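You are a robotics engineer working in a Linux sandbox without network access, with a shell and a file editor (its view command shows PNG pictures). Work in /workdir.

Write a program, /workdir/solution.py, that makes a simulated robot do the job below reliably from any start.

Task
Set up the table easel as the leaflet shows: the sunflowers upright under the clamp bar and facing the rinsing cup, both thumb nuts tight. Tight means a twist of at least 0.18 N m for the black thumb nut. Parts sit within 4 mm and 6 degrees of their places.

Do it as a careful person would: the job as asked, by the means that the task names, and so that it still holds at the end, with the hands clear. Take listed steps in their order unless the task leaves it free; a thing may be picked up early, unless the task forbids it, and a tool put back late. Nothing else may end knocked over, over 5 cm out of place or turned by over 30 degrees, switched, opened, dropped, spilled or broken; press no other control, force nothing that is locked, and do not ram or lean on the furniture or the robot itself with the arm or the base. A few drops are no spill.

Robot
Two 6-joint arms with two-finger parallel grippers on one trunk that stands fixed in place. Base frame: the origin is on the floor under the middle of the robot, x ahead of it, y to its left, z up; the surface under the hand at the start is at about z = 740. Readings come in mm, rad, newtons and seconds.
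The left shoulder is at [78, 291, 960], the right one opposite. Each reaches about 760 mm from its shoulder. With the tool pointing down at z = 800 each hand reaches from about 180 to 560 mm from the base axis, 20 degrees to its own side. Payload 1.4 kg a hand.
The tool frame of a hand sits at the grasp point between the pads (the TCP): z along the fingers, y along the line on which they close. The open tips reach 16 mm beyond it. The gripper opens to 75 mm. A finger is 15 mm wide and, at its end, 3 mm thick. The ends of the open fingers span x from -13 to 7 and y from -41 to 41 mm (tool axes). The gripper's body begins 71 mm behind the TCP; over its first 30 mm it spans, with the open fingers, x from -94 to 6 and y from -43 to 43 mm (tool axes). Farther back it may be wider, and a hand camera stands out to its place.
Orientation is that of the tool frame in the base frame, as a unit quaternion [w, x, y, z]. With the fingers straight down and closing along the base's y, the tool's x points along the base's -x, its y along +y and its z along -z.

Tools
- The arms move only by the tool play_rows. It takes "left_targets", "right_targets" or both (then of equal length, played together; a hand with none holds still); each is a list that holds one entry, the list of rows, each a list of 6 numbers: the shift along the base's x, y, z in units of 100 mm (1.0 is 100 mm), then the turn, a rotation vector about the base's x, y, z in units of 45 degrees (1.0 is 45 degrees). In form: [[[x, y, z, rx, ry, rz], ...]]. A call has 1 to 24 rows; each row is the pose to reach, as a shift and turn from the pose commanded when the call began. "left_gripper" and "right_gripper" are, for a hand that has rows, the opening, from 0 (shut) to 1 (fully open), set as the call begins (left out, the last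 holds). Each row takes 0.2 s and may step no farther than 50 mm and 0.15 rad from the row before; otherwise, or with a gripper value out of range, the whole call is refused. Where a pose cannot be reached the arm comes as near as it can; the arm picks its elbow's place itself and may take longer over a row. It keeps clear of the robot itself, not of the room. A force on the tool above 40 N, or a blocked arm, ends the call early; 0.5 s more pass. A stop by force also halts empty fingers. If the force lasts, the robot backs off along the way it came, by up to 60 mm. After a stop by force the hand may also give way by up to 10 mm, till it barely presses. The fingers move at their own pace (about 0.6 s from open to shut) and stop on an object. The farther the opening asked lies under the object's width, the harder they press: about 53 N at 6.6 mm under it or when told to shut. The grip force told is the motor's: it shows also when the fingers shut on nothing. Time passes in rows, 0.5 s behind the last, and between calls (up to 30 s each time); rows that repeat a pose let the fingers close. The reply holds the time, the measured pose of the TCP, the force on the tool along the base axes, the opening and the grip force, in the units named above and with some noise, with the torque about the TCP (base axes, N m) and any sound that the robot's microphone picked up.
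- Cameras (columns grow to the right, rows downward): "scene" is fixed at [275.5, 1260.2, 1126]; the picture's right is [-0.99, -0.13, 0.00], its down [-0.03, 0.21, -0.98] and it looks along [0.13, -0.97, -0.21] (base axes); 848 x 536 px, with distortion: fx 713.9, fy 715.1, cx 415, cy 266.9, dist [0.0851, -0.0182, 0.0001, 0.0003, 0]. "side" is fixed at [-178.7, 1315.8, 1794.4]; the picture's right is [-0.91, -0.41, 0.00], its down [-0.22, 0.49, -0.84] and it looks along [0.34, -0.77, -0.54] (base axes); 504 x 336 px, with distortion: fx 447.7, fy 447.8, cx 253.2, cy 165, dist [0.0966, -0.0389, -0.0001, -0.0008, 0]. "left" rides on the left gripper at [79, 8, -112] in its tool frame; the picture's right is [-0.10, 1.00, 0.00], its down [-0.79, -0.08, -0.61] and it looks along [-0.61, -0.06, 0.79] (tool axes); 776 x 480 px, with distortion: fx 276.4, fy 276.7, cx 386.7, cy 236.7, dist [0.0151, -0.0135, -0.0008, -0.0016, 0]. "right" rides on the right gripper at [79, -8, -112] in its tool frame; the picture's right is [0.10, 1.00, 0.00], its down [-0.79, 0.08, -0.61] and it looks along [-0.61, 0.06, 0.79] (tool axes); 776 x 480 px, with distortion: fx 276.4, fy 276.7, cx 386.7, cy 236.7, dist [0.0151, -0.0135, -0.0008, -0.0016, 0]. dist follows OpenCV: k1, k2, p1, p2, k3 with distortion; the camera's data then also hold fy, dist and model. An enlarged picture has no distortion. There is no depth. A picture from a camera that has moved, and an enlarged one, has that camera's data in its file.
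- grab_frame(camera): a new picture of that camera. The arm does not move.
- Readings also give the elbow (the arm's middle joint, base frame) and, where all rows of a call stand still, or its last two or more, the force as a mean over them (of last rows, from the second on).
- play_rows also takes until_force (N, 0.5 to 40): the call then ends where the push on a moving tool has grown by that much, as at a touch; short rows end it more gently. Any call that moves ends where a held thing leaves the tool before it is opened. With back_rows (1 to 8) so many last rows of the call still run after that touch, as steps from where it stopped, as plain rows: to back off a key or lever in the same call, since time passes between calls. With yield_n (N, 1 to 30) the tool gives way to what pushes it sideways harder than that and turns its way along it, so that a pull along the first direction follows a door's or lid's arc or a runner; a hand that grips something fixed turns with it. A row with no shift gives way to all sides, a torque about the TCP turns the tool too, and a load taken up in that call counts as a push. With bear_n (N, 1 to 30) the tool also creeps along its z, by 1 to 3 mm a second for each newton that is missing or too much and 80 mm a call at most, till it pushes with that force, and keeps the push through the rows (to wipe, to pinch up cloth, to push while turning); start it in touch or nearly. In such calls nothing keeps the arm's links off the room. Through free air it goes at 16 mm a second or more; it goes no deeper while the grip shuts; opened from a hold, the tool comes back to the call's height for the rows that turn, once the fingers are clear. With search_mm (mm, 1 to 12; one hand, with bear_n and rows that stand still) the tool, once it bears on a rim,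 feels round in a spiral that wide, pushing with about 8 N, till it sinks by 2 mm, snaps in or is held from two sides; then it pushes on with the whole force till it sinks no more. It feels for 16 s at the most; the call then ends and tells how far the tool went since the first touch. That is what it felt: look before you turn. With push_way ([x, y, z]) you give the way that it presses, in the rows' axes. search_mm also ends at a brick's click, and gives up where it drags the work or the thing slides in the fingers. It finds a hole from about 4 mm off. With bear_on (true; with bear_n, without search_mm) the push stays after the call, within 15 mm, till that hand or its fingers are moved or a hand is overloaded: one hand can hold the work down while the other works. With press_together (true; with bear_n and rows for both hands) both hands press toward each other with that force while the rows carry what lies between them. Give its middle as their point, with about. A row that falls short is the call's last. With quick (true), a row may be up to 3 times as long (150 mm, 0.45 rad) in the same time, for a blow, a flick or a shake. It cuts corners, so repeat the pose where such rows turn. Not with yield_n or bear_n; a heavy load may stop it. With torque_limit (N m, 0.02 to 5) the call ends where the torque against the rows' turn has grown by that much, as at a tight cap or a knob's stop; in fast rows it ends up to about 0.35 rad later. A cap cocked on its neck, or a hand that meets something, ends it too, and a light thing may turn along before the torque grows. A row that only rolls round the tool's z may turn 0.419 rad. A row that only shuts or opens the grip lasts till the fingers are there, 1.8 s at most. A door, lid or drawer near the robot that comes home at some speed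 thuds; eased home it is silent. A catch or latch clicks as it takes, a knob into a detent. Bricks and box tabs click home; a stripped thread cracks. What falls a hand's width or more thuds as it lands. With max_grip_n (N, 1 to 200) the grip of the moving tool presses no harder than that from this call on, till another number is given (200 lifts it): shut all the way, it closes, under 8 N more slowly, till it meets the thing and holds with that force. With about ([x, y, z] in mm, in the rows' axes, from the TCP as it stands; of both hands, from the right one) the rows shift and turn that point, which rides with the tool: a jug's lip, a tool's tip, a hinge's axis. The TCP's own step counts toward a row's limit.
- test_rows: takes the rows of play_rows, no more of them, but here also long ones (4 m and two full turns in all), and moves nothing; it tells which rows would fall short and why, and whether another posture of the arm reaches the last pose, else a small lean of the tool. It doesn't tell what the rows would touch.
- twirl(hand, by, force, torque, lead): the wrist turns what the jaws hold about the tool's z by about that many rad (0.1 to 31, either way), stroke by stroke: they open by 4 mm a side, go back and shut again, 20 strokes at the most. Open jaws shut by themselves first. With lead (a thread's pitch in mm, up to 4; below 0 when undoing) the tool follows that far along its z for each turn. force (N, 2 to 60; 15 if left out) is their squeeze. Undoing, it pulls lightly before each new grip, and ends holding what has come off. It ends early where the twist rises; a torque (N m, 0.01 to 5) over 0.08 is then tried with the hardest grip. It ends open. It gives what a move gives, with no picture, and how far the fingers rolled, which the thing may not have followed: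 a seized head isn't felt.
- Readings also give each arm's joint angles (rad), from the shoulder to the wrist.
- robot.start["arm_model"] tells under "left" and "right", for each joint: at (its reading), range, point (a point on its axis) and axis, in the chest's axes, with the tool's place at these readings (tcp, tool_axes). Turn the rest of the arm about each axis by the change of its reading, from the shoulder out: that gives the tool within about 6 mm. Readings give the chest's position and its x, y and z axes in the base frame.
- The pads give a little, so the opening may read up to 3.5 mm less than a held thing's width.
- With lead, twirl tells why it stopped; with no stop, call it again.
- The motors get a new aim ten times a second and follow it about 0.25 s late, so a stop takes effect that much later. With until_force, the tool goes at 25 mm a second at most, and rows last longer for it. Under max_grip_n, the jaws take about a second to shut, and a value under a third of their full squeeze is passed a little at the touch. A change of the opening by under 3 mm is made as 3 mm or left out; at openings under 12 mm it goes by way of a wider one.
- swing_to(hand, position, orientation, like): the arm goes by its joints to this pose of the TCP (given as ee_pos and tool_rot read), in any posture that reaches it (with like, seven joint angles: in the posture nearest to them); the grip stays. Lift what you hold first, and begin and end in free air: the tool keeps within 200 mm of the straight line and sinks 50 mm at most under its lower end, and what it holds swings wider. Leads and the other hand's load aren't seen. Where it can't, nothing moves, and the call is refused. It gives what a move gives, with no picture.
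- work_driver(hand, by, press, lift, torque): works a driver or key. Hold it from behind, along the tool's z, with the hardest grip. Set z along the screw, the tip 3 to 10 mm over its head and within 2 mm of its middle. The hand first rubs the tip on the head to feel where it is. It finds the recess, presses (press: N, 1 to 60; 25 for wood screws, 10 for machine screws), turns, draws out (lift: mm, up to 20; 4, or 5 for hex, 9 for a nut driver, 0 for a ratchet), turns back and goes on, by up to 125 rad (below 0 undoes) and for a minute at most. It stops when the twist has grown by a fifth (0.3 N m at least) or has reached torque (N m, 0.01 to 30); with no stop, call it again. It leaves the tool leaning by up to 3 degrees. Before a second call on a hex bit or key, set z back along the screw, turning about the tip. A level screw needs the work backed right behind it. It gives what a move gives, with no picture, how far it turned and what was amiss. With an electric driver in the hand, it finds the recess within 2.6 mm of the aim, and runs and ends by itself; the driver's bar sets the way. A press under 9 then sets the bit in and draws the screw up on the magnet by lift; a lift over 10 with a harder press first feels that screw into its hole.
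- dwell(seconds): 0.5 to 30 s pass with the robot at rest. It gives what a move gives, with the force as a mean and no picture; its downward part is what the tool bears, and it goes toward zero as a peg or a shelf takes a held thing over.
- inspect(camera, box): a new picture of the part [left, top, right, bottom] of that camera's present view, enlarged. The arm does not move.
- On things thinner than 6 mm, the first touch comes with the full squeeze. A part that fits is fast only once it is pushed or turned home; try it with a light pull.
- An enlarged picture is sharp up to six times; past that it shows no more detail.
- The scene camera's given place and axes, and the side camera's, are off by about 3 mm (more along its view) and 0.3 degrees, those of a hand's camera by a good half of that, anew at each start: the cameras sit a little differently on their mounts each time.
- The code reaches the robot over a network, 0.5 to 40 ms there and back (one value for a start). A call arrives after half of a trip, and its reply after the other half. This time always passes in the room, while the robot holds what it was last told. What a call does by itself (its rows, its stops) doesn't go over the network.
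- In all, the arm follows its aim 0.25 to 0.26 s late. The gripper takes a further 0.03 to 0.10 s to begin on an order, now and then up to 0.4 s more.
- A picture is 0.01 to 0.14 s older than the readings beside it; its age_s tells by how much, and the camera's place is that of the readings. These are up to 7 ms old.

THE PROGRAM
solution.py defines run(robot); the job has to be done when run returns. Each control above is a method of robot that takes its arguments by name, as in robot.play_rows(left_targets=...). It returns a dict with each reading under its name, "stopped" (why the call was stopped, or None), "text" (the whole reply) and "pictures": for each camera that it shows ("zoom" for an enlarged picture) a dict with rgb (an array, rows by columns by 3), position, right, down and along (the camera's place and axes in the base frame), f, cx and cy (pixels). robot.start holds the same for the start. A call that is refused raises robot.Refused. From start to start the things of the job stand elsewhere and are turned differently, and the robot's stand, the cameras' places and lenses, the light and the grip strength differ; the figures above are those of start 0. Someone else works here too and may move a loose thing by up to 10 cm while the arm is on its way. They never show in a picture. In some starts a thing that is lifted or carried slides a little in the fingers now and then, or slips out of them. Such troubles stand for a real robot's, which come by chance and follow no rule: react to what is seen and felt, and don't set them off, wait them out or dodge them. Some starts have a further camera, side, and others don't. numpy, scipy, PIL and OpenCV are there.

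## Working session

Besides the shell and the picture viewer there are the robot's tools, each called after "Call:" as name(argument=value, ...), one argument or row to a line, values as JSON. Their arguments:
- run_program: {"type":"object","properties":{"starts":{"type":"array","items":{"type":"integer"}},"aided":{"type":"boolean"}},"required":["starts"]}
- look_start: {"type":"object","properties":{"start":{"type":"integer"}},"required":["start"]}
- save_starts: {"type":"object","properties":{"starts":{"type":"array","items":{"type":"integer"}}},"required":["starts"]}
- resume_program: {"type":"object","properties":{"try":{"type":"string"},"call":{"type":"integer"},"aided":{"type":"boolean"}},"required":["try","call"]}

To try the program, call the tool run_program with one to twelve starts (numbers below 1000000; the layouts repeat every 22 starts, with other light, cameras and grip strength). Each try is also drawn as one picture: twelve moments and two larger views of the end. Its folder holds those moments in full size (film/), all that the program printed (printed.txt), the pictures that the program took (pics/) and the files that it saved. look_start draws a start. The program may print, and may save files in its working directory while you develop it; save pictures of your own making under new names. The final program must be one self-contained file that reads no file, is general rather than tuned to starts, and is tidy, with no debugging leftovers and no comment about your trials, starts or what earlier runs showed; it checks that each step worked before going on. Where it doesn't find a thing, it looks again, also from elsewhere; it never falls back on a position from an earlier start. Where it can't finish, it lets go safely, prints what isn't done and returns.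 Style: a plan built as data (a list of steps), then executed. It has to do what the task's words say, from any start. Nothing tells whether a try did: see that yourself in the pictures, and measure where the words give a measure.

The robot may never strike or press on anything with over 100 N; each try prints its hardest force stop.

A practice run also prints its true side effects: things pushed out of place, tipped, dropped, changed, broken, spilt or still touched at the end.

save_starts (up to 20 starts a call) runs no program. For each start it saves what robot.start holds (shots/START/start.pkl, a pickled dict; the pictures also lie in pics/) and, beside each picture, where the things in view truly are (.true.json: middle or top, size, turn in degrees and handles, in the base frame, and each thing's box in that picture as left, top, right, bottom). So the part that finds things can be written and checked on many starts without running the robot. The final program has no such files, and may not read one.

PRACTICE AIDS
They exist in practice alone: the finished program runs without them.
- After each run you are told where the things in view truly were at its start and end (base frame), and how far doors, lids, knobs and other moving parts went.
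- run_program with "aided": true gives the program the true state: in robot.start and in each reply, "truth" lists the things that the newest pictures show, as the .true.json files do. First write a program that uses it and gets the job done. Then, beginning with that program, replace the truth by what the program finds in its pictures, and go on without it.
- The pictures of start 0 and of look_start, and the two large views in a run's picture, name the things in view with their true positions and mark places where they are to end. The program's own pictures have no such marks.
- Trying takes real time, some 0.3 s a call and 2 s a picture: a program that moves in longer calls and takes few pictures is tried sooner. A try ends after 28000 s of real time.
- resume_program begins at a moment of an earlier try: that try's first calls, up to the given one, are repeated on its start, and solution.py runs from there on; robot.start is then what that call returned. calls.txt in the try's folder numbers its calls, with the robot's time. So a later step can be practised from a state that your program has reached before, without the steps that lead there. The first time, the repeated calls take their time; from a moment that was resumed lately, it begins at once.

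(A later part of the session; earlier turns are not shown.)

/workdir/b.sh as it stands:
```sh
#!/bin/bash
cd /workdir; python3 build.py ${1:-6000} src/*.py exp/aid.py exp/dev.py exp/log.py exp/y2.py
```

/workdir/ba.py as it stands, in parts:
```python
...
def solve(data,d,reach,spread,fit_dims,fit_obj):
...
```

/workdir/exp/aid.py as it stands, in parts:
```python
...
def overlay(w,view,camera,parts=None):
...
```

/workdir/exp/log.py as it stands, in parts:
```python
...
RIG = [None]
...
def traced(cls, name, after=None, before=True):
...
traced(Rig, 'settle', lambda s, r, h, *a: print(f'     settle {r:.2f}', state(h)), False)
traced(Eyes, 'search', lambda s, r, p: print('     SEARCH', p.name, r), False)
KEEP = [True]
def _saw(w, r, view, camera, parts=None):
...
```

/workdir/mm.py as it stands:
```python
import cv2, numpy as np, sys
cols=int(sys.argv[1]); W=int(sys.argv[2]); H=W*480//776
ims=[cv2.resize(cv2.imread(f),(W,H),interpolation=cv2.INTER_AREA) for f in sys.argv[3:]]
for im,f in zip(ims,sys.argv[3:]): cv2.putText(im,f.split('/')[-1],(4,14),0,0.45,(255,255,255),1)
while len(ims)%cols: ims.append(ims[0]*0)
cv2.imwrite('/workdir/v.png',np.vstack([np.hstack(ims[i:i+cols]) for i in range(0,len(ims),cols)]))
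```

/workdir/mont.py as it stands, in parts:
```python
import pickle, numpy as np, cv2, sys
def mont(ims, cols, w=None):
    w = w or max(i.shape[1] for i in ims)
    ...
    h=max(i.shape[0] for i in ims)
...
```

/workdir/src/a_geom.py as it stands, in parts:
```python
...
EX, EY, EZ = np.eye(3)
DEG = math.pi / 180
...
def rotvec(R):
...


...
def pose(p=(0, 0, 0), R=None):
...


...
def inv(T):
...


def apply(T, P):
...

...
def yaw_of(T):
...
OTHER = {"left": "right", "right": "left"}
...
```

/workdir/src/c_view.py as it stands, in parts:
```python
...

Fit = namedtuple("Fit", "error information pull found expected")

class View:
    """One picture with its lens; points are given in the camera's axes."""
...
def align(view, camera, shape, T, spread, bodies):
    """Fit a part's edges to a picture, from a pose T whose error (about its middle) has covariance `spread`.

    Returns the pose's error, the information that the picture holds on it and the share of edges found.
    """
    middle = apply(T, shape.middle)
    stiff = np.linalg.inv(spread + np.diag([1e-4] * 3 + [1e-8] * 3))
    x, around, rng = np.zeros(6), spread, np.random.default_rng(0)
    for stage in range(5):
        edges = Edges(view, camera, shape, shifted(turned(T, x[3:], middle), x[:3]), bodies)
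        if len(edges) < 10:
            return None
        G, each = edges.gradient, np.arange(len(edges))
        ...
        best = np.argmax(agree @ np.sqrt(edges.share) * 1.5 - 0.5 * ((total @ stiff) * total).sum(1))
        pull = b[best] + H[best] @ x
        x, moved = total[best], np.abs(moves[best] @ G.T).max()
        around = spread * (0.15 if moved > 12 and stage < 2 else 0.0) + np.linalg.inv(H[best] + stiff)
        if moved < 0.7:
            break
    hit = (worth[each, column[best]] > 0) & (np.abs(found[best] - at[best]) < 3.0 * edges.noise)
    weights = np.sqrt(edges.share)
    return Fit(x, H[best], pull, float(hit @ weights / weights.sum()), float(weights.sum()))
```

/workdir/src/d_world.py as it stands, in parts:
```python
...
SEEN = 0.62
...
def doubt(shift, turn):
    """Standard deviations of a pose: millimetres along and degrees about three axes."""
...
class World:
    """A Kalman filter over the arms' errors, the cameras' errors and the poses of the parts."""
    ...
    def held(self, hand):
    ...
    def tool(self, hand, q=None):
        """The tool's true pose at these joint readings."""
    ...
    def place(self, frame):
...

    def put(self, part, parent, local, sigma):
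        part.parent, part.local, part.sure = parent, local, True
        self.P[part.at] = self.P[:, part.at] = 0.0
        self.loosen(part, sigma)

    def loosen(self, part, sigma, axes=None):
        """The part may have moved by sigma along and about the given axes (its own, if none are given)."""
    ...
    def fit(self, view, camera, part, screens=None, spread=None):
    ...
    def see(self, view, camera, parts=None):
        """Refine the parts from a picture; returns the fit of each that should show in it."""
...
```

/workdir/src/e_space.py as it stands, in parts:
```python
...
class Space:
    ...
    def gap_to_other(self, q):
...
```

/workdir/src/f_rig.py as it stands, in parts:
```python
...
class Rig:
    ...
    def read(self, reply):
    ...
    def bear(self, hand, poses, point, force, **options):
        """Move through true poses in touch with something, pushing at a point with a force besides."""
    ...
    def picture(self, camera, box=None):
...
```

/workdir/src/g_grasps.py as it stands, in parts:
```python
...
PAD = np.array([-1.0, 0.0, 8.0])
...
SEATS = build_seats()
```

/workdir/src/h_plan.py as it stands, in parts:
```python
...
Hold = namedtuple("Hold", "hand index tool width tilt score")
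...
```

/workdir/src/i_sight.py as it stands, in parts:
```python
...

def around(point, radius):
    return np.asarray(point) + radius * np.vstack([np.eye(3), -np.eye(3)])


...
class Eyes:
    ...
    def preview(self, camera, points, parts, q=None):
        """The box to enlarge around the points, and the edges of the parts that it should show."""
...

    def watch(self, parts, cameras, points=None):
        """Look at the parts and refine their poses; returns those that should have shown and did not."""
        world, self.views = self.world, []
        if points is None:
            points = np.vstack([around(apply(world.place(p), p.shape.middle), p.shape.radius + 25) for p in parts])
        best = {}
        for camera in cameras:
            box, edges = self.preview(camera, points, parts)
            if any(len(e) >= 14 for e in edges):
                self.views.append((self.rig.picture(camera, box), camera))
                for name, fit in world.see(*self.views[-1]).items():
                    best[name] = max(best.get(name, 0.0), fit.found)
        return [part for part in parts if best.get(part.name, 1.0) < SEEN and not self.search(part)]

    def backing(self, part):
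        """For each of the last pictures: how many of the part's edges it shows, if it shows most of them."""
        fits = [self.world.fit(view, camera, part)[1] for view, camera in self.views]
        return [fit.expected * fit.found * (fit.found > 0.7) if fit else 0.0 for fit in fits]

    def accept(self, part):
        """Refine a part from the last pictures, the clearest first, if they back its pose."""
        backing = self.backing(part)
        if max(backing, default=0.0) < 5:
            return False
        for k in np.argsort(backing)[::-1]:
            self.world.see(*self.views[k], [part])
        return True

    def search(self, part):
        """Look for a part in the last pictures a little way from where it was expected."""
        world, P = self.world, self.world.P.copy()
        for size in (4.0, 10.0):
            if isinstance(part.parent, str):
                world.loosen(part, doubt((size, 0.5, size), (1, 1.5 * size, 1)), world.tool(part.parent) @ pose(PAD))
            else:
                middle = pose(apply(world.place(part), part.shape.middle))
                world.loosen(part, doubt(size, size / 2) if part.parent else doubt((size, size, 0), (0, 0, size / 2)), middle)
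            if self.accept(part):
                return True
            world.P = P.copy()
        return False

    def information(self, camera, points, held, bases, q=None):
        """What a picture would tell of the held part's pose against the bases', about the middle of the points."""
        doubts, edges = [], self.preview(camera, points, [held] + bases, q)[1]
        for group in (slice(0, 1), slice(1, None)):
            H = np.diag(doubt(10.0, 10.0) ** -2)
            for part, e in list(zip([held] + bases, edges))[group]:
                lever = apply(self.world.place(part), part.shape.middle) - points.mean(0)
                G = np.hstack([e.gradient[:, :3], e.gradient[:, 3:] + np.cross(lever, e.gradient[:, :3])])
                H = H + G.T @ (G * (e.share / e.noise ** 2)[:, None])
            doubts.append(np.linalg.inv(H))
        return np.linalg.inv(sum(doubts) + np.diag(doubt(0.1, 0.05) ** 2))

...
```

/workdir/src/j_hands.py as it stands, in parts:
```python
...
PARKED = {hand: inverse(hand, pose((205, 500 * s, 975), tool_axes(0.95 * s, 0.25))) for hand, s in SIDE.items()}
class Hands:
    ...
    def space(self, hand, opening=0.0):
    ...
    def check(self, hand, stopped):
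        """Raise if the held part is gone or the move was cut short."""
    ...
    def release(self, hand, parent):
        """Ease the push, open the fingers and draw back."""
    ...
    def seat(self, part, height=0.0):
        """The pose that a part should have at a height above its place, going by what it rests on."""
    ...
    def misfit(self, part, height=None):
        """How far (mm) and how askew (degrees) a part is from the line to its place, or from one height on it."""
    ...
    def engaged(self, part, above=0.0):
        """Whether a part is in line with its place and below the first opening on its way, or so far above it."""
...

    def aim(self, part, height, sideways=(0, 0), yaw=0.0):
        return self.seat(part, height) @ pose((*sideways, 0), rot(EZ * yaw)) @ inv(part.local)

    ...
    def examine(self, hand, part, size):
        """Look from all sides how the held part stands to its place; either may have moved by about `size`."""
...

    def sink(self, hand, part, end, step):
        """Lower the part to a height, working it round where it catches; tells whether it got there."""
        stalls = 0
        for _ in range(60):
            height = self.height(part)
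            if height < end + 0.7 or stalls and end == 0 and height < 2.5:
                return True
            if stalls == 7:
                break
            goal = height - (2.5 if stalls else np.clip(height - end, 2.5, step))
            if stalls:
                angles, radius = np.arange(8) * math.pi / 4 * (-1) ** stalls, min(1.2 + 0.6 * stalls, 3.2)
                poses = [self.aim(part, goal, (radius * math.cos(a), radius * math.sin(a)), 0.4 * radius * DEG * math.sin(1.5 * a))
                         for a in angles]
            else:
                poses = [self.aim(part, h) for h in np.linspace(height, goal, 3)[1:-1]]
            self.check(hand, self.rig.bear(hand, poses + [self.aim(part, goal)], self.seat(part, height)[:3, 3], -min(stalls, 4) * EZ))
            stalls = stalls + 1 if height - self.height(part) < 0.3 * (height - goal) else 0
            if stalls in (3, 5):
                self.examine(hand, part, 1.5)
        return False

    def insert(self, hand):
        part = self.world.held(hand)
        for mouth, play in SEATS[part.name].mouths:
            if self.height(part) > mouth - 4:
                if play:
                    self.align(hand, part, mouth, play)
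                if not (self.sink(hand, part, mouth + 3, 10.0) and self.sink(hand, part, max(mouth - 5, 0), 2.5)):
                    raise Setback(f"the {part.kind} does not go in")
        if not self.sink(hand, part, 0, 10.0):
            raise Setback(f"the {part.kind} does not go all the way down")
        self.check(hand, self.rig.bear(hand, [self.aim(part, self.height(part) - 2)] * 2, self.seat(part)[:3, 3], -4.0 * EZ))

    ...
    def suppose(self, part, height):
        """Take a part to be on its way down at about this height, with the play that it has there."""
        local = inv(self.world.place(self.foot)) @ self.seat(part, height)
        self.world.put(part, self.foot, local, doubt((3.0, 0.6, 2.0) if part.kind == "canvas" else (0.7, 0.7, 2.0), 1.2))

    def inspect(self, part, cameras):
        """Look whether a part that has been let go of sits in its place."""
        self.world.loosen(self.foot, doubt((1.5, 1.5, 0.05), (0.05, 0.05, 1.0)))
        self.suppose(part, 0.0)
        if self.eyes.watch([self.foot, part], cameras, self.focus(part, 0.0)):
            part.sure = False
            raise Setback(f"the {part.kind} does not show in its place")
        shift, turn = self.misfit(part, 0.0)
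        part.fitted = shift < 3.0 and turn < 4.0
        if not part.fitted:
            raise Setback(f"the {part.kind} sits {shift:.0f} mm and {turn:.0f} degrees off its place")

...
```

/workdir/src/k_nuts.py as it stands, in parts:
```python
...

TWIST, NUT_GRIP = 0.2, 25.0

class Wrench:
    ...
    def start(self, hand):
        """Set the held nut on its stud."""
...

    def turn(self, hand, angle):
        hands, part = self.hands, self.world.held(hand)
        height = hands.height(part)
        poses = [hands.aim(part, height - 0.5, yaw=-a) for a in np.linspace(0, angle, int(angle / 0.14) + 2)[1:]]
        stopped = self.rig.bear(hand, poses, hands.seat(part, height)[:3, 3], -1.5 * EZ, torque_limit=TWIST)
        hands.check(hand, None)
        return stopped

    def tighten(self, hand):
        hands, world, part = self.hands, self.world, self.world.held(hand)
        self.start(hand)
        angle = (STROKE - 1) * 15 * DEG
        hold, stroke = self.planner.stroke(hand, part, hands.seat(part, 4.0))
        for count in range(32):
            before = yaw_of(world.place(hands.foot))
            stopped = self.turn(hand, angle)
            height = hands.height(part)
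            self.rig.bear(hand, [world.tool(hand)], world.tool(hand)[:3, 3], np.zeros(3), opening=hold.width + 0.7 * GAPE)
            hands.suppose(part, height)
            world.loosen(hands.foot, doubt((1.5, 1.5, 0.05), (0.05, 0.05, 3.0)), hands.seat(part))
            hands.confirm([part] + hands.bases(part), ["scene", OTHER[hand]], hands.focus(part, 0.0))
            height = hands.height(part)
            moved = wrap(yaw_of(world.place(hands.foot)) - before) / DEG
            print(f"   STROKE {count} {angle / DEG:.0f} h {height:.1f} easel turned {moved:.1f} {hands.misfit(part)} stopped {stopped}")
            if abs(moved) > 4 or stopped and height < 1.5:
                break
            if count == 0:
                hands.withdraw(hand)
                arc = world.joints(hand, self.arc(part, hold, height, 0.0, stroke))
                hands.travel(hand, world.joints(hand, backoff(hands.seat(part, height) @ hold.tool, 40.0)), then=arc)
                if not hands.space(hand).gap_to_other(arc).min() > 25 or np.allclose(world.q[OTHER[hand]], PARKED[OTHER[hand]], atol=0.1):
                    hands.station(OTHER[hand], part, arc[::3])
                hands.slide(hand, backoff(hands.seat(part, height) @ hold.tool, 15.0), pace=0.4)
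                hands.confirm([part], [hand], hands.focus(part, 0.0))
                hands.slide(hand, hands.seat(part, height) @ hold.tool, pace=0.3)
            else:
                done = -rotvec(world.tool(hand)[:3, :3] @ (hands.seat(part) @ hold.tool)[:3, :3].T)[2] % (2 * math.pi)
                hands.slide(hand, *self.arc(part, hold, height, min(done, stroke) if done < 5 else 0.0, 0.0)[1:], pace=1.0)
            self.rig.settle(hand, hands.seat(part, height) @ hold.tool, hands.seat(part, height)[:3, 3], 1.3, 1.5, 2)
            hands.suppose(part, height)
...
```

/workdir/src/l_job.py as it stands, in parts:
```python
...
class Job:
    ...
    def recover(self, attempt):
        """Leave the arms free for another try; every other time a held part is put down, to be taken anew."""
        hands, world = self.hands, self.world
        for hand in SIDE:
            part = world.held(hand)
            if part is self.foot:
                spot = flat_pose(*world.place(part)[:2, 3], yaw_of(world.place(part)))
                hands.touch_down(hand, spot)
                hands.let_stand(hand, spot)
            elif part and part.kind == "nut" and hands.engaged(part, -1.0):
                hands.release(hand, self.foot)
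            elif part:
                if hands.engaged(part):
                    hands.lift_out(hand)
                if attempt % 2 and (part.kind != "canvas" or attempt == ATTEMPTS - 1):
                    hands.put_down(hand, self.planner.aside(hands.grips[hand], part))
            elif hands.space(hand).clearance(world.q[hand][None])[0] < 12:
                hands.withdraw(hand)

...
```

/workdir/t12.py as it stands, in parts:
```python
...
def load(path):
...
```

View /workdir/v.png

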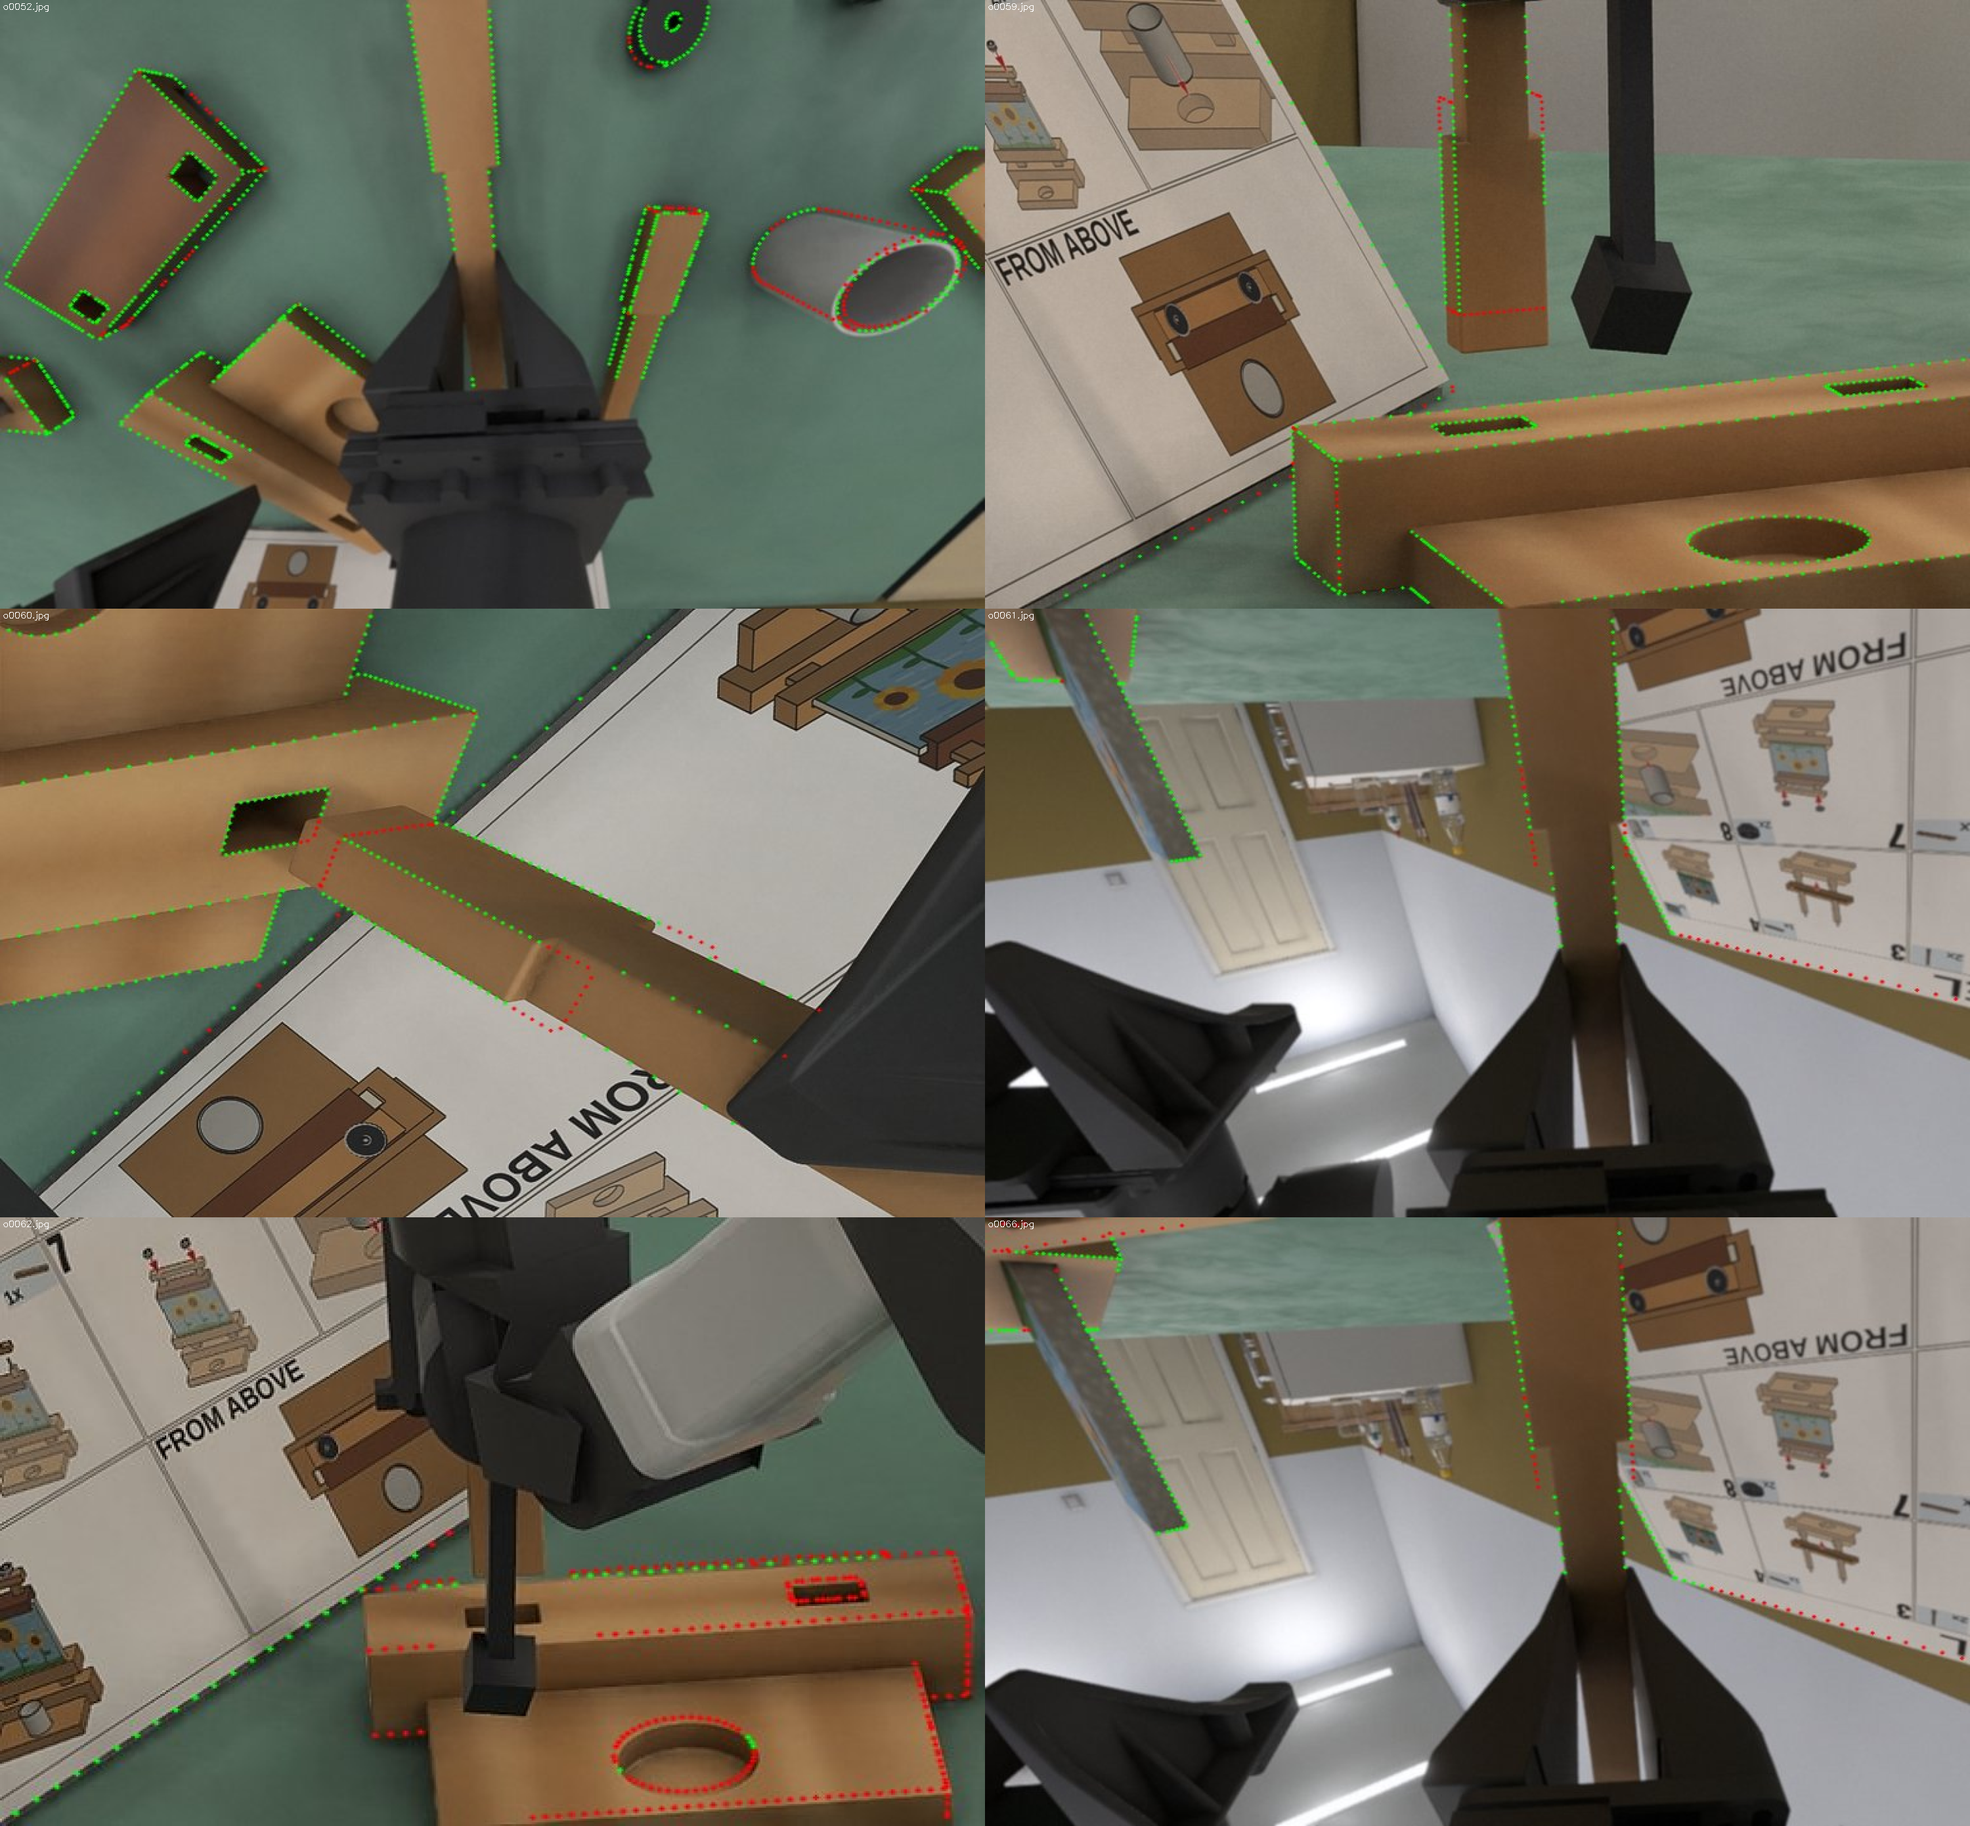

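```bash
cd /workdir; cat off.py mock.py build.py; ls runs/019_start0/pics | head; ls runs/019_start0/pics | wc -l; head -70 runs/019_start0/calls.txt | cut -c1-200 | tail -22; df -h /workdir | tail -1
```

```text
import pickle, sys, time, glob, json
for f in sorted(glob.glob('/workdir/src/*.py')): exec(compile(open(f).read(),f,'exec'))
np.set_printoptions(precision=2,suppress=True,linewidth=170)
exec(open('/workdir/exp/aid.py').read())
from mont import mont
import pickle, json, glob, time, os, sys
import solution as S, numpy as np
from scipy.spatial.transform import Rotation
WIDTH=[0]
if hasattr(S,'Hands'):
    _shut=S.Hands.shut
    def shut(self,part,hold,*a): WIDTH[0]=hold.width-0.8; return _shut(self,part,hold,*a)
    S.Hands.shut=shut; S.World.see=lambda *a,**k:{}; S.FRICTION*=0.01; S.KEEP[0]=False
    def scan(self,*a):
        if not self.world.parts['foot'].known: S.aid_init(self.world,self.rig.robot.start['truth'],1.0)
        for p in self.world.present(): p.sure=True
    S.Finder.scan=scan; S.Eyes.watch=lambda *a,**k:[]; _sink=S.Hands.sink; S.STIFFNESS*=1000
class Mock:
    Refused=type('Refused',(Exception,),{})
    def __init__(s,n):
        s.start=pickle.load(open(f'/workdir/shots/{n}/start.pkl','rb'))
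        th={}
        for f in glob.glob(f'/workdir/shots/{n}/pics/*.true.json'):
            for t in json.load(open(f))['things']: th[(t['name'],tuple(t['centre']))]=t
        s.start['truth']=list(th.values()); s.n=0; s.rows=0; s.r=dict(s.start,**{'left_mean force':[0,0,0],'right_mean force':[0,0,0]},time=0,stopped=None,pictures={},text='')
        s.T={h:S.forward(h,S.joints_of(h,s.start[h+'_joint angles'])) for h in S.SIDE}
    def play_rows(s,**k):
        s.n+=1
        for h in S.SIDE:
            if h+'_targets' in k:
                rows=np.array(k[h+'_targets'][0]); s.rows+=len(rows); assert len(rows)<=24
                r=rows[-1]; T=s.T[h]; s.T[h]=T=S.pose(T[:3,3]+100*r[:3],S.rot(r[3:]*np.pi/4)@T[:3,:3]); q=S.inverse(h,T); sg=S.SIDE[h]
                s.r[h+'_joint angles']=[-sg*q[0],q[1],0,q[2],q[3],sg*q[4]+np.pi/2,sg*q[5]]; s.r[h+'_ee_pos']=list(T[:3,3])
                if h+'_gripper' in k: s.r[h+'_width']=75*k[h+'_gripper'] or WIDTH[0]; s.r[h+'_grasp_force']=50
        return dict(s.r)
    def adopt(s,rig):
        for h in S.SIDE:
            s.T[h]=rig.drives[h].aim; s.play_rows(**{h+'_targets':[[[0]*6]],h+'_gripper':rig.world.opening[h]/75})
    def dwell(s,**k): return dict(s.r)
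    def pic(s,c): p=dict(s.start['pictures'][c]); p['rgb']=p['rgb']*0; return p
    def grab_frame(s,camera): s.n+=1; return dict(pictures={camera:s.pic(camera)})
    def inspect(s,camera,box): s.n+=1; return dict(pictures={'zoom':s.pic(camera)})
if __name__=='__main__':
    os.chdir('/tmp')
    for n in map(int,sys.argv[1:]):
        m=Mock(n); t=time.time(); S.run(m); print(n,m.n,m.rows,time.time()-t)
import sys, glob
def build(parts, limit, out='/workdir/solution.py'):
    txt=''
    for p in parts:
        txt+=open(p).read().rstrip('\n')+'\n\n\n'
    if limit: txt+=f'LIMIT_S = {limit}\n'+open('/workdir/exp/watchdog.py').read()
    open(out,'w').write(txt.rstrip('\n')+'\n')
    compile(txt,out,'exec')
if __name__=='__main__':
    build(sys.argv[2:], int(sys.argv[1]))
000_left.json
000_left.png
000_right.json
000_right.png
000_scene.json
000_scene.png
000_side.json
000_side.png
001_left.json
001_left.png
414
49 52.6 s play_rows
50 53.5 s play_rows
51 55.1 s play_rows
52 55.1 s inspect
53 55.2 s inspect
54 57.1 s play_rows
55 59.7 s play_rows
56 64.4 s play_rows
57 66.1 s play_rows
58 69.2 s play_rows
59 69.2 s inspect
60 69.3 s inspect
61 69.4 s inspect
62 69.5 s inspect
63 70.9 s play_rows
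64 70.9 s inspect
65 71.0 s inspect
66 71.1 s inspect
67 71.2 s inspect
68 72.1 s play_rows
69 73.1 s play_rows
70 73.9 s play_rows
/dev/vda        252G  3.0G   79G   4% /
```

```bash
cd /workdir/runs/019_start6; python3 ../../mm.py 2 800 o0115.jpg o0116.jpg o0117.jpg o0130.jpg; grep -i -A3 "upright" printed.txt | head -20
```

```text
GAVE UP: put the second upright into the foot | 6 setbacks ['econd upright into the foot: the post sits 3 mm and 2 degrees off its place', 'econd upright into the foot: the post sits 3 mm and 2 degrees off its place']
```

View /workdir/v.png

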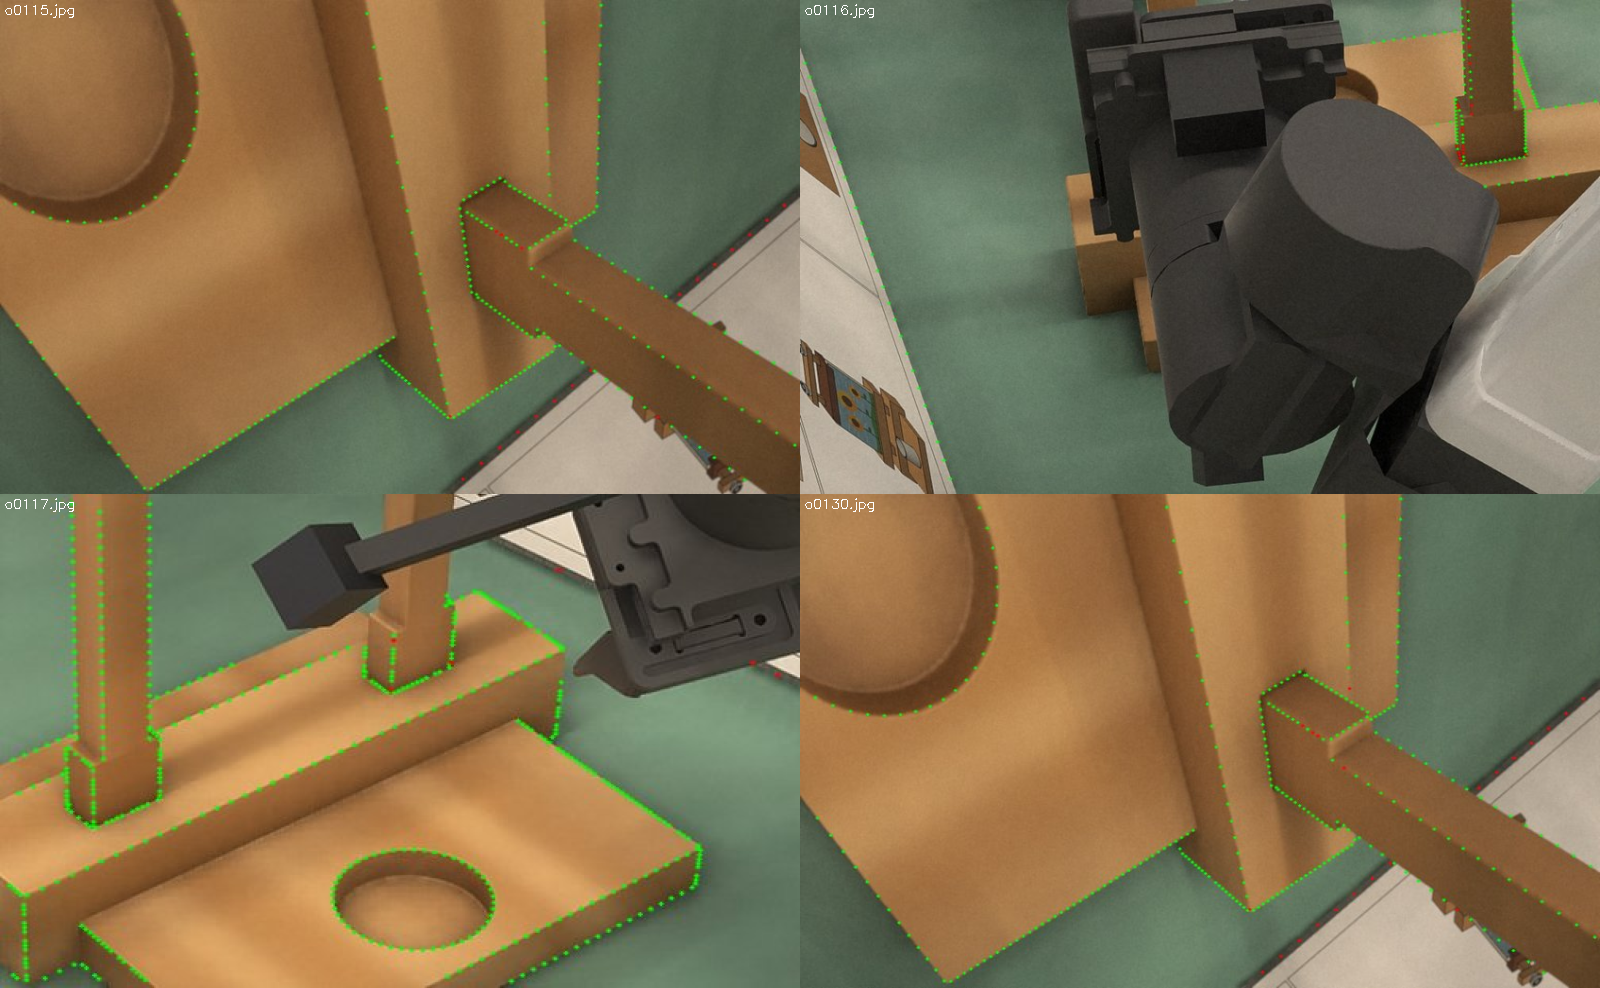

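```bash
cd /workdir; ls runs/019_start0/pics | sed -n 95,110p; cat runs/019_start0/pics/059*.json; grep -n "accept\|backing\|search\|\.views" src/*.py | grep -v "^src/i_sight"; head -20 src/a_geom.py
```

```text
172_zoom.json
172_zoom.png
173_zoom.json
173_zoom.png
177_zoom.json
177_zoom.png
178_zoom.json
178_zoom.png
180_zoom.json
180_zoom.png
181_zoom.json
181_zoom.png
182_left.json
182_left.png
183_right.json
183_right.png
{"position": [327.3, 63.1, 908.8], "right": [0.2029, 0.9791, -0.0154], "down": [0.8466, -0.1674, 0.5053], "along": [0.4921, -0.1156, -0.8628], "f": 241.5, "cx": 374.7, "cy": 232.2, "age_s": 0.049}src/i_tfind.py:6:Guess = namedtuple("Guess", "score backing pose outline picture")
src/i_tfind.py:150:    """The best spots for an outline in each picture, with the backing that the other pictures give them."""
src/i_tfind.py:215:        spots = sorted(spots, key=lambda guess: -guess.score - 0.5 * guess.backing)[:3 + 2 * len(outlines)]
src/i_tfind.py:216:        ranks = [self.trials(part, guess, guess.picture.view)[0][0] + 0.4 * guess.score + 0.1 * guess.backing for guess in spots]
src/i_tfind.py:227:            if found > (0.5 if part.kind == "leaflet" else 0.64) and found + 0.4 * guess.score + 0.1 * guess.backing > 1.2:
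src/j_hands.py:342:        heights, backing = np.linspace(0, top, int(top / 7) + 2), []
src/j_hands.py:345:            backing.append(sum(self.eyes.backing(part)) * (1.0 if height else 1.05))
src/j_hands.py:346:        self.suppose(part, heights[np.argmax(backing)])
src/j_hands.py:347:        if not self.eyes.accept(part):
import copy
import math
from collections import namedtuple

import cv2
import numpy as np
from scipy.ndimage import maximum_filter1d
from scipy.spatial import ConvexHull
from scipy.spatial.transform import Rotation

# ---------------------------------------------------------------- geometry

EX, EY, EZ = np.eye(3)
DEG = math.pi / 180
TABLE = 740.0


def unit(v):
    v = np.asarray(v, float)
    return v / np.linalg.norm(v, axis=-1, keepdims=True)
```

```bash
cd /workdir; cp -r src /tmp/src_019; python3 - <<'EOF'
import re
def sub(path, a, b, n=1):
    s=open(path).read(); assert s.count(a)>=1, (path, a); open(path,'w').write(s.replace(a,b,n))
sub('src/c_view.py','Fit = namedtuple("Fit", "error information pull found expected")','Fit = namedtuple("Fit", "error information pull found expected support")')
sub('src/c_view.py','''    Returns the pose's error, the information that the picture holds on it and the share of edges found.
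''','''    Returns the pose's error, the information that the picture holds on it, the share and the number of the
    expected edges that were found, and what the found ones and all of them would tell of the pose.
''')
sub('src/c_view.py','''    return Fit(x, H[best], pull, float(hit @ weights / weights.sum()), float(weights.sum()))''',
'''    support = (np.array([hit, np.ones(len(hit))]) * edges.share / edges.noise ** 2 @ pairs).reshape(2, 6, 6)
    return Fit(x, H[best], pull, float(hit @ weights / weights.sum()), float(weights.sum()), support)''')
sub('src/d_world.py','''    def put(self, part, parent, local, sigma):''','''    def remember(self):
        return self.x.copy(), self.P.copy(), [part.local for part in self.parts.values()]

    def recall(self, memory):
        self.x, self.P = memory[0].copy(), memory[1].copy()
        for part, local in zip(self.parts.values(), memory[2]):
            part.local = local

    def put(self, part, parent, local, sigma):''')
s=open('src/i_sight.py').read()
a=s.index('    def watch(self'); b=s.index('    def backing(self')
s=s[:a]+'''    def watch(self, parts, cameras, points=None):
        """Look at the parts and refine their poses; returns those that should have shown and did not."""
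        world, before, fits = self.world, self.world.remember(), []
        self.views = []
        if points is None:
            points = np.vstack([around(apply(world.place(p), p.shape.middle), p.shape.radius + 25) for p in parts])
        for camera in cameras:
            box, edges = self.preview(camera, points, parts)
            if any(len(e) >= 14 for e in edges):
                self.views.append((self.rig.picture(camera, box), camera))
                fits.append(world.see(*self.views[-1]))
        verdicts = self.reconsider(parts, [verdict(part, fits) for part in parts], before)
        return [part for part, v in zip(parts, verdicts) if v.best < SEEN]

    def reconsider(self, parts, verdicts, before):
        """Go through the last pictures again, with more leeway for the parts that they do not clearly back."""
        world = self.world
        for size in (4.0, 10.0):
            doubtful = [(part, v) for part, v in zip(parts, verdicts) if not v.clear]
            if not doubtful:
                break
            kept = world.remember()
            world.recall(before)
            for part, _ in doubtful:
                self.widen(part, size)
            order = np.argsort(-sum(np.array(self.backing(part)) for part, _ in doubtful))
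            fits = [world.see(*self.views[k]) for k in order]
            second = [verdict(part, fits) for part in parts]
            if sum(v.found for v in second) > sum(v.found for v in verdicts) + sum(2.0 + 0.05 * v.found for _, v in doubtful):
                verdicts = second
            else:
                world.recall(kept)
        return verdicts

    def widen(self, part, size):
        """Allow that a part has moved by about `size` in the ways that are open to it."""
        world = self.world
        if isinstance(part.parent, str):
            world.loosen(part, doubt((size, 0.3, size), (0.5, 1.5 * size, 0.5)), world.tool(part.parent) @ pose(PAD))
        elif part.parent:
            world.loosen(part, doubt((size if part.kind == "canvas" else 0.3, 0.3, size), (1.0, 1.0, 0.3)))
            self.widen(part.parent, size / 2)
        else:
            world.loosen(part, doubt((size, size, 0), (0, 0, size / 2)), pose(apply(world.place(part), part.shape.middle)))

'''+s[b:]
a=s.index('    def search(self'); b=s.index('    def information(self')
s=s[:a]+s[b:]
s=s.replace('''def around(point, radius):''','''Verdict = namedtuple("Verdict", "best found clear")


def verdict(part, fits):
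    """How well pictures back a part: the best share of its edges, their number, and whether they fix it every way."""
    fits = [fit[part.name] for fit in fits if part.name in fit]
    if not fits:
        return Verdict(1.0, 0.0, True)
    found = sum(fit.found * fit.expected for fit in fits)
    hit, whole = sum(fit.support for fit in fits) + np.diag(doubt(1.0, 1.0) ** -2)
    weakest = np.linalg.eigvals(np.linalg.solve(whole, hit)).real.min()
    return Verdict(max(fit.found for fit in fits), found, found > 0.78 * sum(fit.expected for fit in fits) and weakest > 0.3)


def around(point, radius):''',1)
open('src/i_sight.py','w').write(s)

s=open('src/j_hands.py').read()
a=s.index('    def sink(self'); b=s.index('    def insert(self')
s=s[:a]+'''    def sink(self, hand, part, end, step):
        """Lower the part to a height, working it round where it catches; tells whether it got there."""
        stalls, catches, lowest = 0, 0, self.height(part)
        while stalls < 7 and catches < 14:
            height = self.height(part)
            if height < end + 0.7 or stalls and end == 0 and lowest < 2.5:
                return True
            goal = lowest - (2.5 if stalls else np.clip(lowest - end, 2.5, step))
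            if stalls:
                angles, radius = np.arange(8) * math.pi / 4 * (-1) ** stalls, min(1.2 + 0.6 * stalls, 3.2)
                poses = [self.aim(part, goal, (radius * math.cos(a), radius * math.sin(a)), 0.4 * radius * DEG * math.sin(1.5 * a))
                         for a in angles]
            else:
                poses = [self.aim(part, h) for h in np.linspace(height, goal, 3)[1:-1]]
            self.check(hand, self.rig.bear(hand, poses + [self.aim(part, goal)], self.seat(part, height)[:3, 3], -min(stalls, 4) * EZ))
            stalls = stalls + 1 if lowest - self.height(part) < max(0.3 * (lowest - goal), 1.2 * bool(stalls)) else 0
            catches, lowest = catches + bool(stalls), min(lowest, self.height(part))
            if stalls in (2, 4, 6):
                self.examine(hand, part, 1.5)
                lowest = self.height(part)
        return False

'''+s[b:]
s=s.replace('''        local = inv(self.world.place(self.foot)) @ self.seat(part, height)
        self.world.put(part, self.foot, local, doubt((3.0, 0.6, 2.0) if part.kind == "canvas" else (0.7, 0.7, 2.0), 1.2))
''','''        self.world.put(part, self.foot, inv(self.world.place(self.foot)) @ self.seat(part, height), np.zeros(6))
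        play = doubt((3.0, 0.6, 2.0), (2.0, 0.5, 0.5)) if part.kind == "canvas" else doubt((0.6, 0.6, 2.0), 0.9)
        self.world.loosen(part, play, self.seat(part, height + min(part.shape.middle[2], 20.0)))
''')
s=s.replace('''        shift, turn = self.misfit(part, 0.0)
        part.fitted''','''        shift, turn = self.misfit(part, min(self.height(part), 0.0))
        part.fitted''')
s=s.replace('''    def aim(self, part, height, sideways''','''    def caught(self, part):
        """Whether a part is so far down its way that it would stay in it when let go of."""
        mouth = min(mouth for mouth, play in SEATS[part.name].mouths if play) if part is not self.foot else 0.0
        return self.engaged(part) and self.height(part) < mouth - min(mouth / 3, 8.0)

    def aim(self, part, height, sideways''')
open('src/j_hands.py','w').write(s)
sub('src/l_job.py','''            elif part and part.kind == "nut" and hands.engaged(part, -1.0):
                hands.release(hand, self.foot)
''','''            elif part and hands.caught(part):
                hands.release(hand, self.foot).sure = False
''')
sub('exp/log.py',"""traced(Eyes, 'search', lambda s, r, p: print('     SEARCH', p.name, r), False)
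""","""_reconsider = Eyes.reconsider
def _reconsider_logged(self, parts, verdicts, before):
    if all(v.clear for v in verdicts): return verdicts
    n = RIG[0].robot.n; keep, KEEP[0] = KEEP[0], False; w = self.world; was = {p: w.place(p) for p in parts}
    if keep: pickle.dump(dict(world=world_dump(w), before=before, parts=[p.name for p in parts], views=[({**{a: b for a, b in v.__dict__.items() if a not in ('rgb', 'smooth')}, 'png': cv2.imencode('.png', v.rgb)[1]}, c) for v, c in self.views]), open(f'case{n:04d}.pkl', 'wb'))
    r = _reconsider(self, parts, verdicts, before); KEEP[0] = keep
    print('     DOUBT', n, '; '.join(f"{p.name} {a.best:.2f}/{a.found:.0f} -> {b.best:.2f}/{b.found:.0f} {b.clear} moved {np.abs(apply(w.place(p), p.shape.corners) - apply(was[p], p.shape.corners)).max():.1f}" for p, a, b in zip(parts, verdicts, r) if not a.clear))
    if keep and r is not verdicts:
        for k, (v, c) in enumerate(self.views): cv2.imwrite(f'o{n:04d}_{k}.jpg', overlay(w, v, c), [cv2.IMWRITE_JPEG_QUALITY, 85])
    return r
Eyes.reconsider = _reconsider_logged
def world_dump(w):
    return dict(world={a: b for a, b in w.__dict__.items() if a not in ('parts', 'lens')},
                lens={c: {a: b for a, b in v.__dict__.items() if a not in ('rgb', 'smooth')} for c, v in w.lens.items()},
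                parts={c: {**{a: b for a, b in p.__dict__.items() if a not in ('shape', 'parent')}, 'parent': ('P', p.parent.name) if isinstance(p.parent, Part) else p.parent} for c, p in w.parts.items()})
""")
EOF
cat > case.py <<'EOF'
from off import *
def load_world(d):
    w = World(pickle.load(open('/workdir/shots/0/start.pkl', 'rb')))
    w.__dict__.update(d['world']); w.lens = {}
    for c, v in d['lens'].items(): w.lens[c] = View.__new__(View); w.lens[c].__dict__.update(v)
    for c, v in d['parts'].items():
        w.parts[c].__dict__.update(v)
        if isinstance(v['parent'], tuple): w.parts[c].parent = w.parts[v['parent'][1]]
    return w
def load_pic(path):
    j=json.load(open(path[:-4]+'.json')); j['rgb']=cv2.imread(path)[:,:,::-1]; return View(j)
def eyes_for(w):
    class R: world=w
    return Eyes(R)
def load_case(path):
    d=pickle.load(open(path,'rb')); w=load_world(d['world']); e=eyes_for(w)
    for v,c in d['views']:
        V=View.__new__(View); V.__dict__.update(v); V.rgb=cv2.imdecode(v['png'],1); V.smooth=cv2.GaussianBlur(V.rgb.astype(np.float32),(0,0),0.8); e.views.append((V,c))
    return w,e,[w.parts[n] for n in d['parts']],d['before']
EOF
grep -c . runs/019_start0/calls.txt; head -62 runs/019_start0/calls.txt | grep -c "inspect\|grab"; ls runs/019_start0/pics | grep png | sed -n 20,36p
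```

```text
357
33
020_left.png
021_right.png
022_scene.png
023_side.png
028_zoom.png
029_zoom.png
031_zoom.png
044_zoom.png
045_zoom.png
048_zoom.png
049_zoom.png
051_zoom.png
059_zoom.png
060_zoom.png
068_zoom.png
069_zoom.png
070_zoom.png
```

```bash
cd /workdir; ls runs/019_start0/pics | grep png | sed -n 34,46p | tr '\n' ' '; for n in 068 069 070 071; do cat runs/019_start0/pics/${n}_zoom.json | cut -c1-60; echo; done
cat > /tmp/t.py <<'EOF'
import sys; sys.path.insert(0,'/workdir')
from case import *
d=pickle.load(open('/workdir/runs/019_start0/over_post1.pkl','rb')); w=load_world(d); e=eyes_for(w)
for n,c in zip((68,69,70,71),('scene','right','left','side')): e.views.append((load_pic(f'/workdir/runs/019_start0/pics/{n:03d}_zoom.png'),c))
p=w.parts['post1']; parts=[p,w.parts['foot']]; hold=Hold(*d['grips']['left'])
def inhand():
    D = pose(-PAD) @ p.local @ hold.tool @ pose(PAD); return D[:3,3],rotvec(D[:3,:3])/DEG
w.loosen(p, doubt((1,.05,1),(.1,1,.1)), w.tool('left')@pose(PAD))
before=w.remember(); t=time.time()
fits=[w.see(*v) for v in e.views]; V=[verdict(q,fits) for q in parts]; print(V,inhand(),time.time()-t)
V=e.reconsider(parts,V,before); print(V,inhand(),time.time()-t)
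EOF
export OMP_NUM_THREADS=1 OPENBLAS_NUM_THREADS=1; python3 /tmp/t.py
```

```text
068_zoom.png 069_zoom.png 070_zoom.png 071_zoom.png 073_zoom.png 074_zoom.png 075_zoom.png 076_zoom.png 102_zoom.png 103_zoom.png 104_zoom.png 105_zoom.png 170_zoom.png {"position": [275.5, 1260.2, 1126.0], "right": [-0.9913, -0.

{"position": [367.7, -86.9, 1007.2], "right": [0.8991, 0.401

{"position": [532.9, 33.2, 866.1], "right": [0.8444, 0.5067,

{"position": [-178.7, 1315.8, 1794.4], "right": [-0.9142, -0

[Verdict(best=0.8561215665461123, found=95.46647099987908, clear=False), Verdict(best=0.9742735060043818, found=253.86978334713106, clear=False)] (array([-6.49,  0.17, -2.47]), array([0.49, 0.4 , 0.04])) 0.10396695137023926
[Verdict(best=0.9694665339577829, found=138.79707798126444, clear=np.True_), Verdict(best=0.9805341255148367, found=254.64139612126144, clear=np.True_)] (array([ 4.15,  0.21, -0.69]), array([0.77, 0.43, 0.03])) 0.31154727935791016
```

```bash
cd /workdir; python3 - <<'EOF'
s=open('src/k_nuts.py').read()
a=s.index('    def turn(self'); b=s.index('    def tighten(self')
s=s[:a]+'''    def turn(self, hand, angle):
        hands, part = self.hands, self.world.held(hand)
        height = hands.height(part)
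        marks = [0.0, 0.14, angle / 2, angle]
        for a0, a1 in zip(marks, marks[1:]):
            poses = [hands.aim(part, height - 0.5, yaw=-a) for a in np.linspace(a0, a1, int((a1 - a0) / 0.141) + 2)[1:]]
            stopped = self.rig.bear(hand, poses, hands.seat(part, height)[:3, 3], -1.5 * EZ, torque_limit=TWIST)
            hands.check(hand, None)
            if stopped:
                break
        return stopped

    def probe(self, hand):
        hands, part = self.hands, self.world.held(hand)
        height, first = hands.height(part), None
        for k in range(1, 22):
            self.rig.bear(hand, [hands.aim(part, height - 0.5, yaw=-k * 2.5 * DEG)], hands.seat(part, height)[:3, 3], -5.0 * EZ)
            twist = self.rig.reply[hand + "_ft_torque"][2]
            first = twist if first is None else first
            print("   PROBE", k * 2.5, twist, self.rig.reply["text"][-120:].replace("\\n", " | ") if "sound" in self.rig.reply["text"] else "")
            if abs(twist - first) > 0.5:
                break

'''+s[b:]
s=s.replace('''        for count in range(32):
            before = yaw_of(world.place(hands.foot))
            stopped = self.turn(hand, angle)
''','''        last = False
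        for count in range(40):
            before = yaw_of(world.place(hands.foot))
            stopped = self.probe(hand) if last else self.turn(hand, angle)
''')
s=s.replace('''            if abs(moved) > 4 or stopped and height < 1.5:
                break
''','''            if last:
                break
            last = abs(moved) > 4 or stopped and height < 1.5
''')
s=s.replace("TWIST, NUT_GRIP = 0.2, 25.0","TWIST, NUT_GRIP = 0.25, 25.0")
s=s.replace('''                if not hands.space(hand).gap_to_other(arc).min() > 25 or np.allclose(world.q[OTHER[hand]], PARKED[OTHER[hand]], atol=0.1):
                    hands.station''','''                if hands.space(hand).gap_to_other(arc).min() < 25 or np.allclose(world.q[OTHER[hand]], PARKED[OTHER[hand]], atol=0.1):
                    hands.station''')
open('src/k_nuts.py','w').write(s)
s=open('mock.py').read()
s=s.replace("time=0,stopped=None","left_ft_torque=[0,0,0],right_ft_torque=[0,0,0],time=0,stopped=None")
open('mock.py','w').write(s)
EOF
./b.sh 9000; export OMP_NUM_THREADS=1 OPENBLAS_NUM_THREADS=1; timeout 500 python3 mock.py 5; tail -5 /tmp/log.txt | cut -c1-200
```

```text
done | 0 setbacks []
5 841 4023 28.173806190490723
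## saved step11 at call 838
===== [838 0s 28r] take the hands clear
[838 0s 28r] park left
[839 0s 28r] park right
## saved step12 at call 841
```

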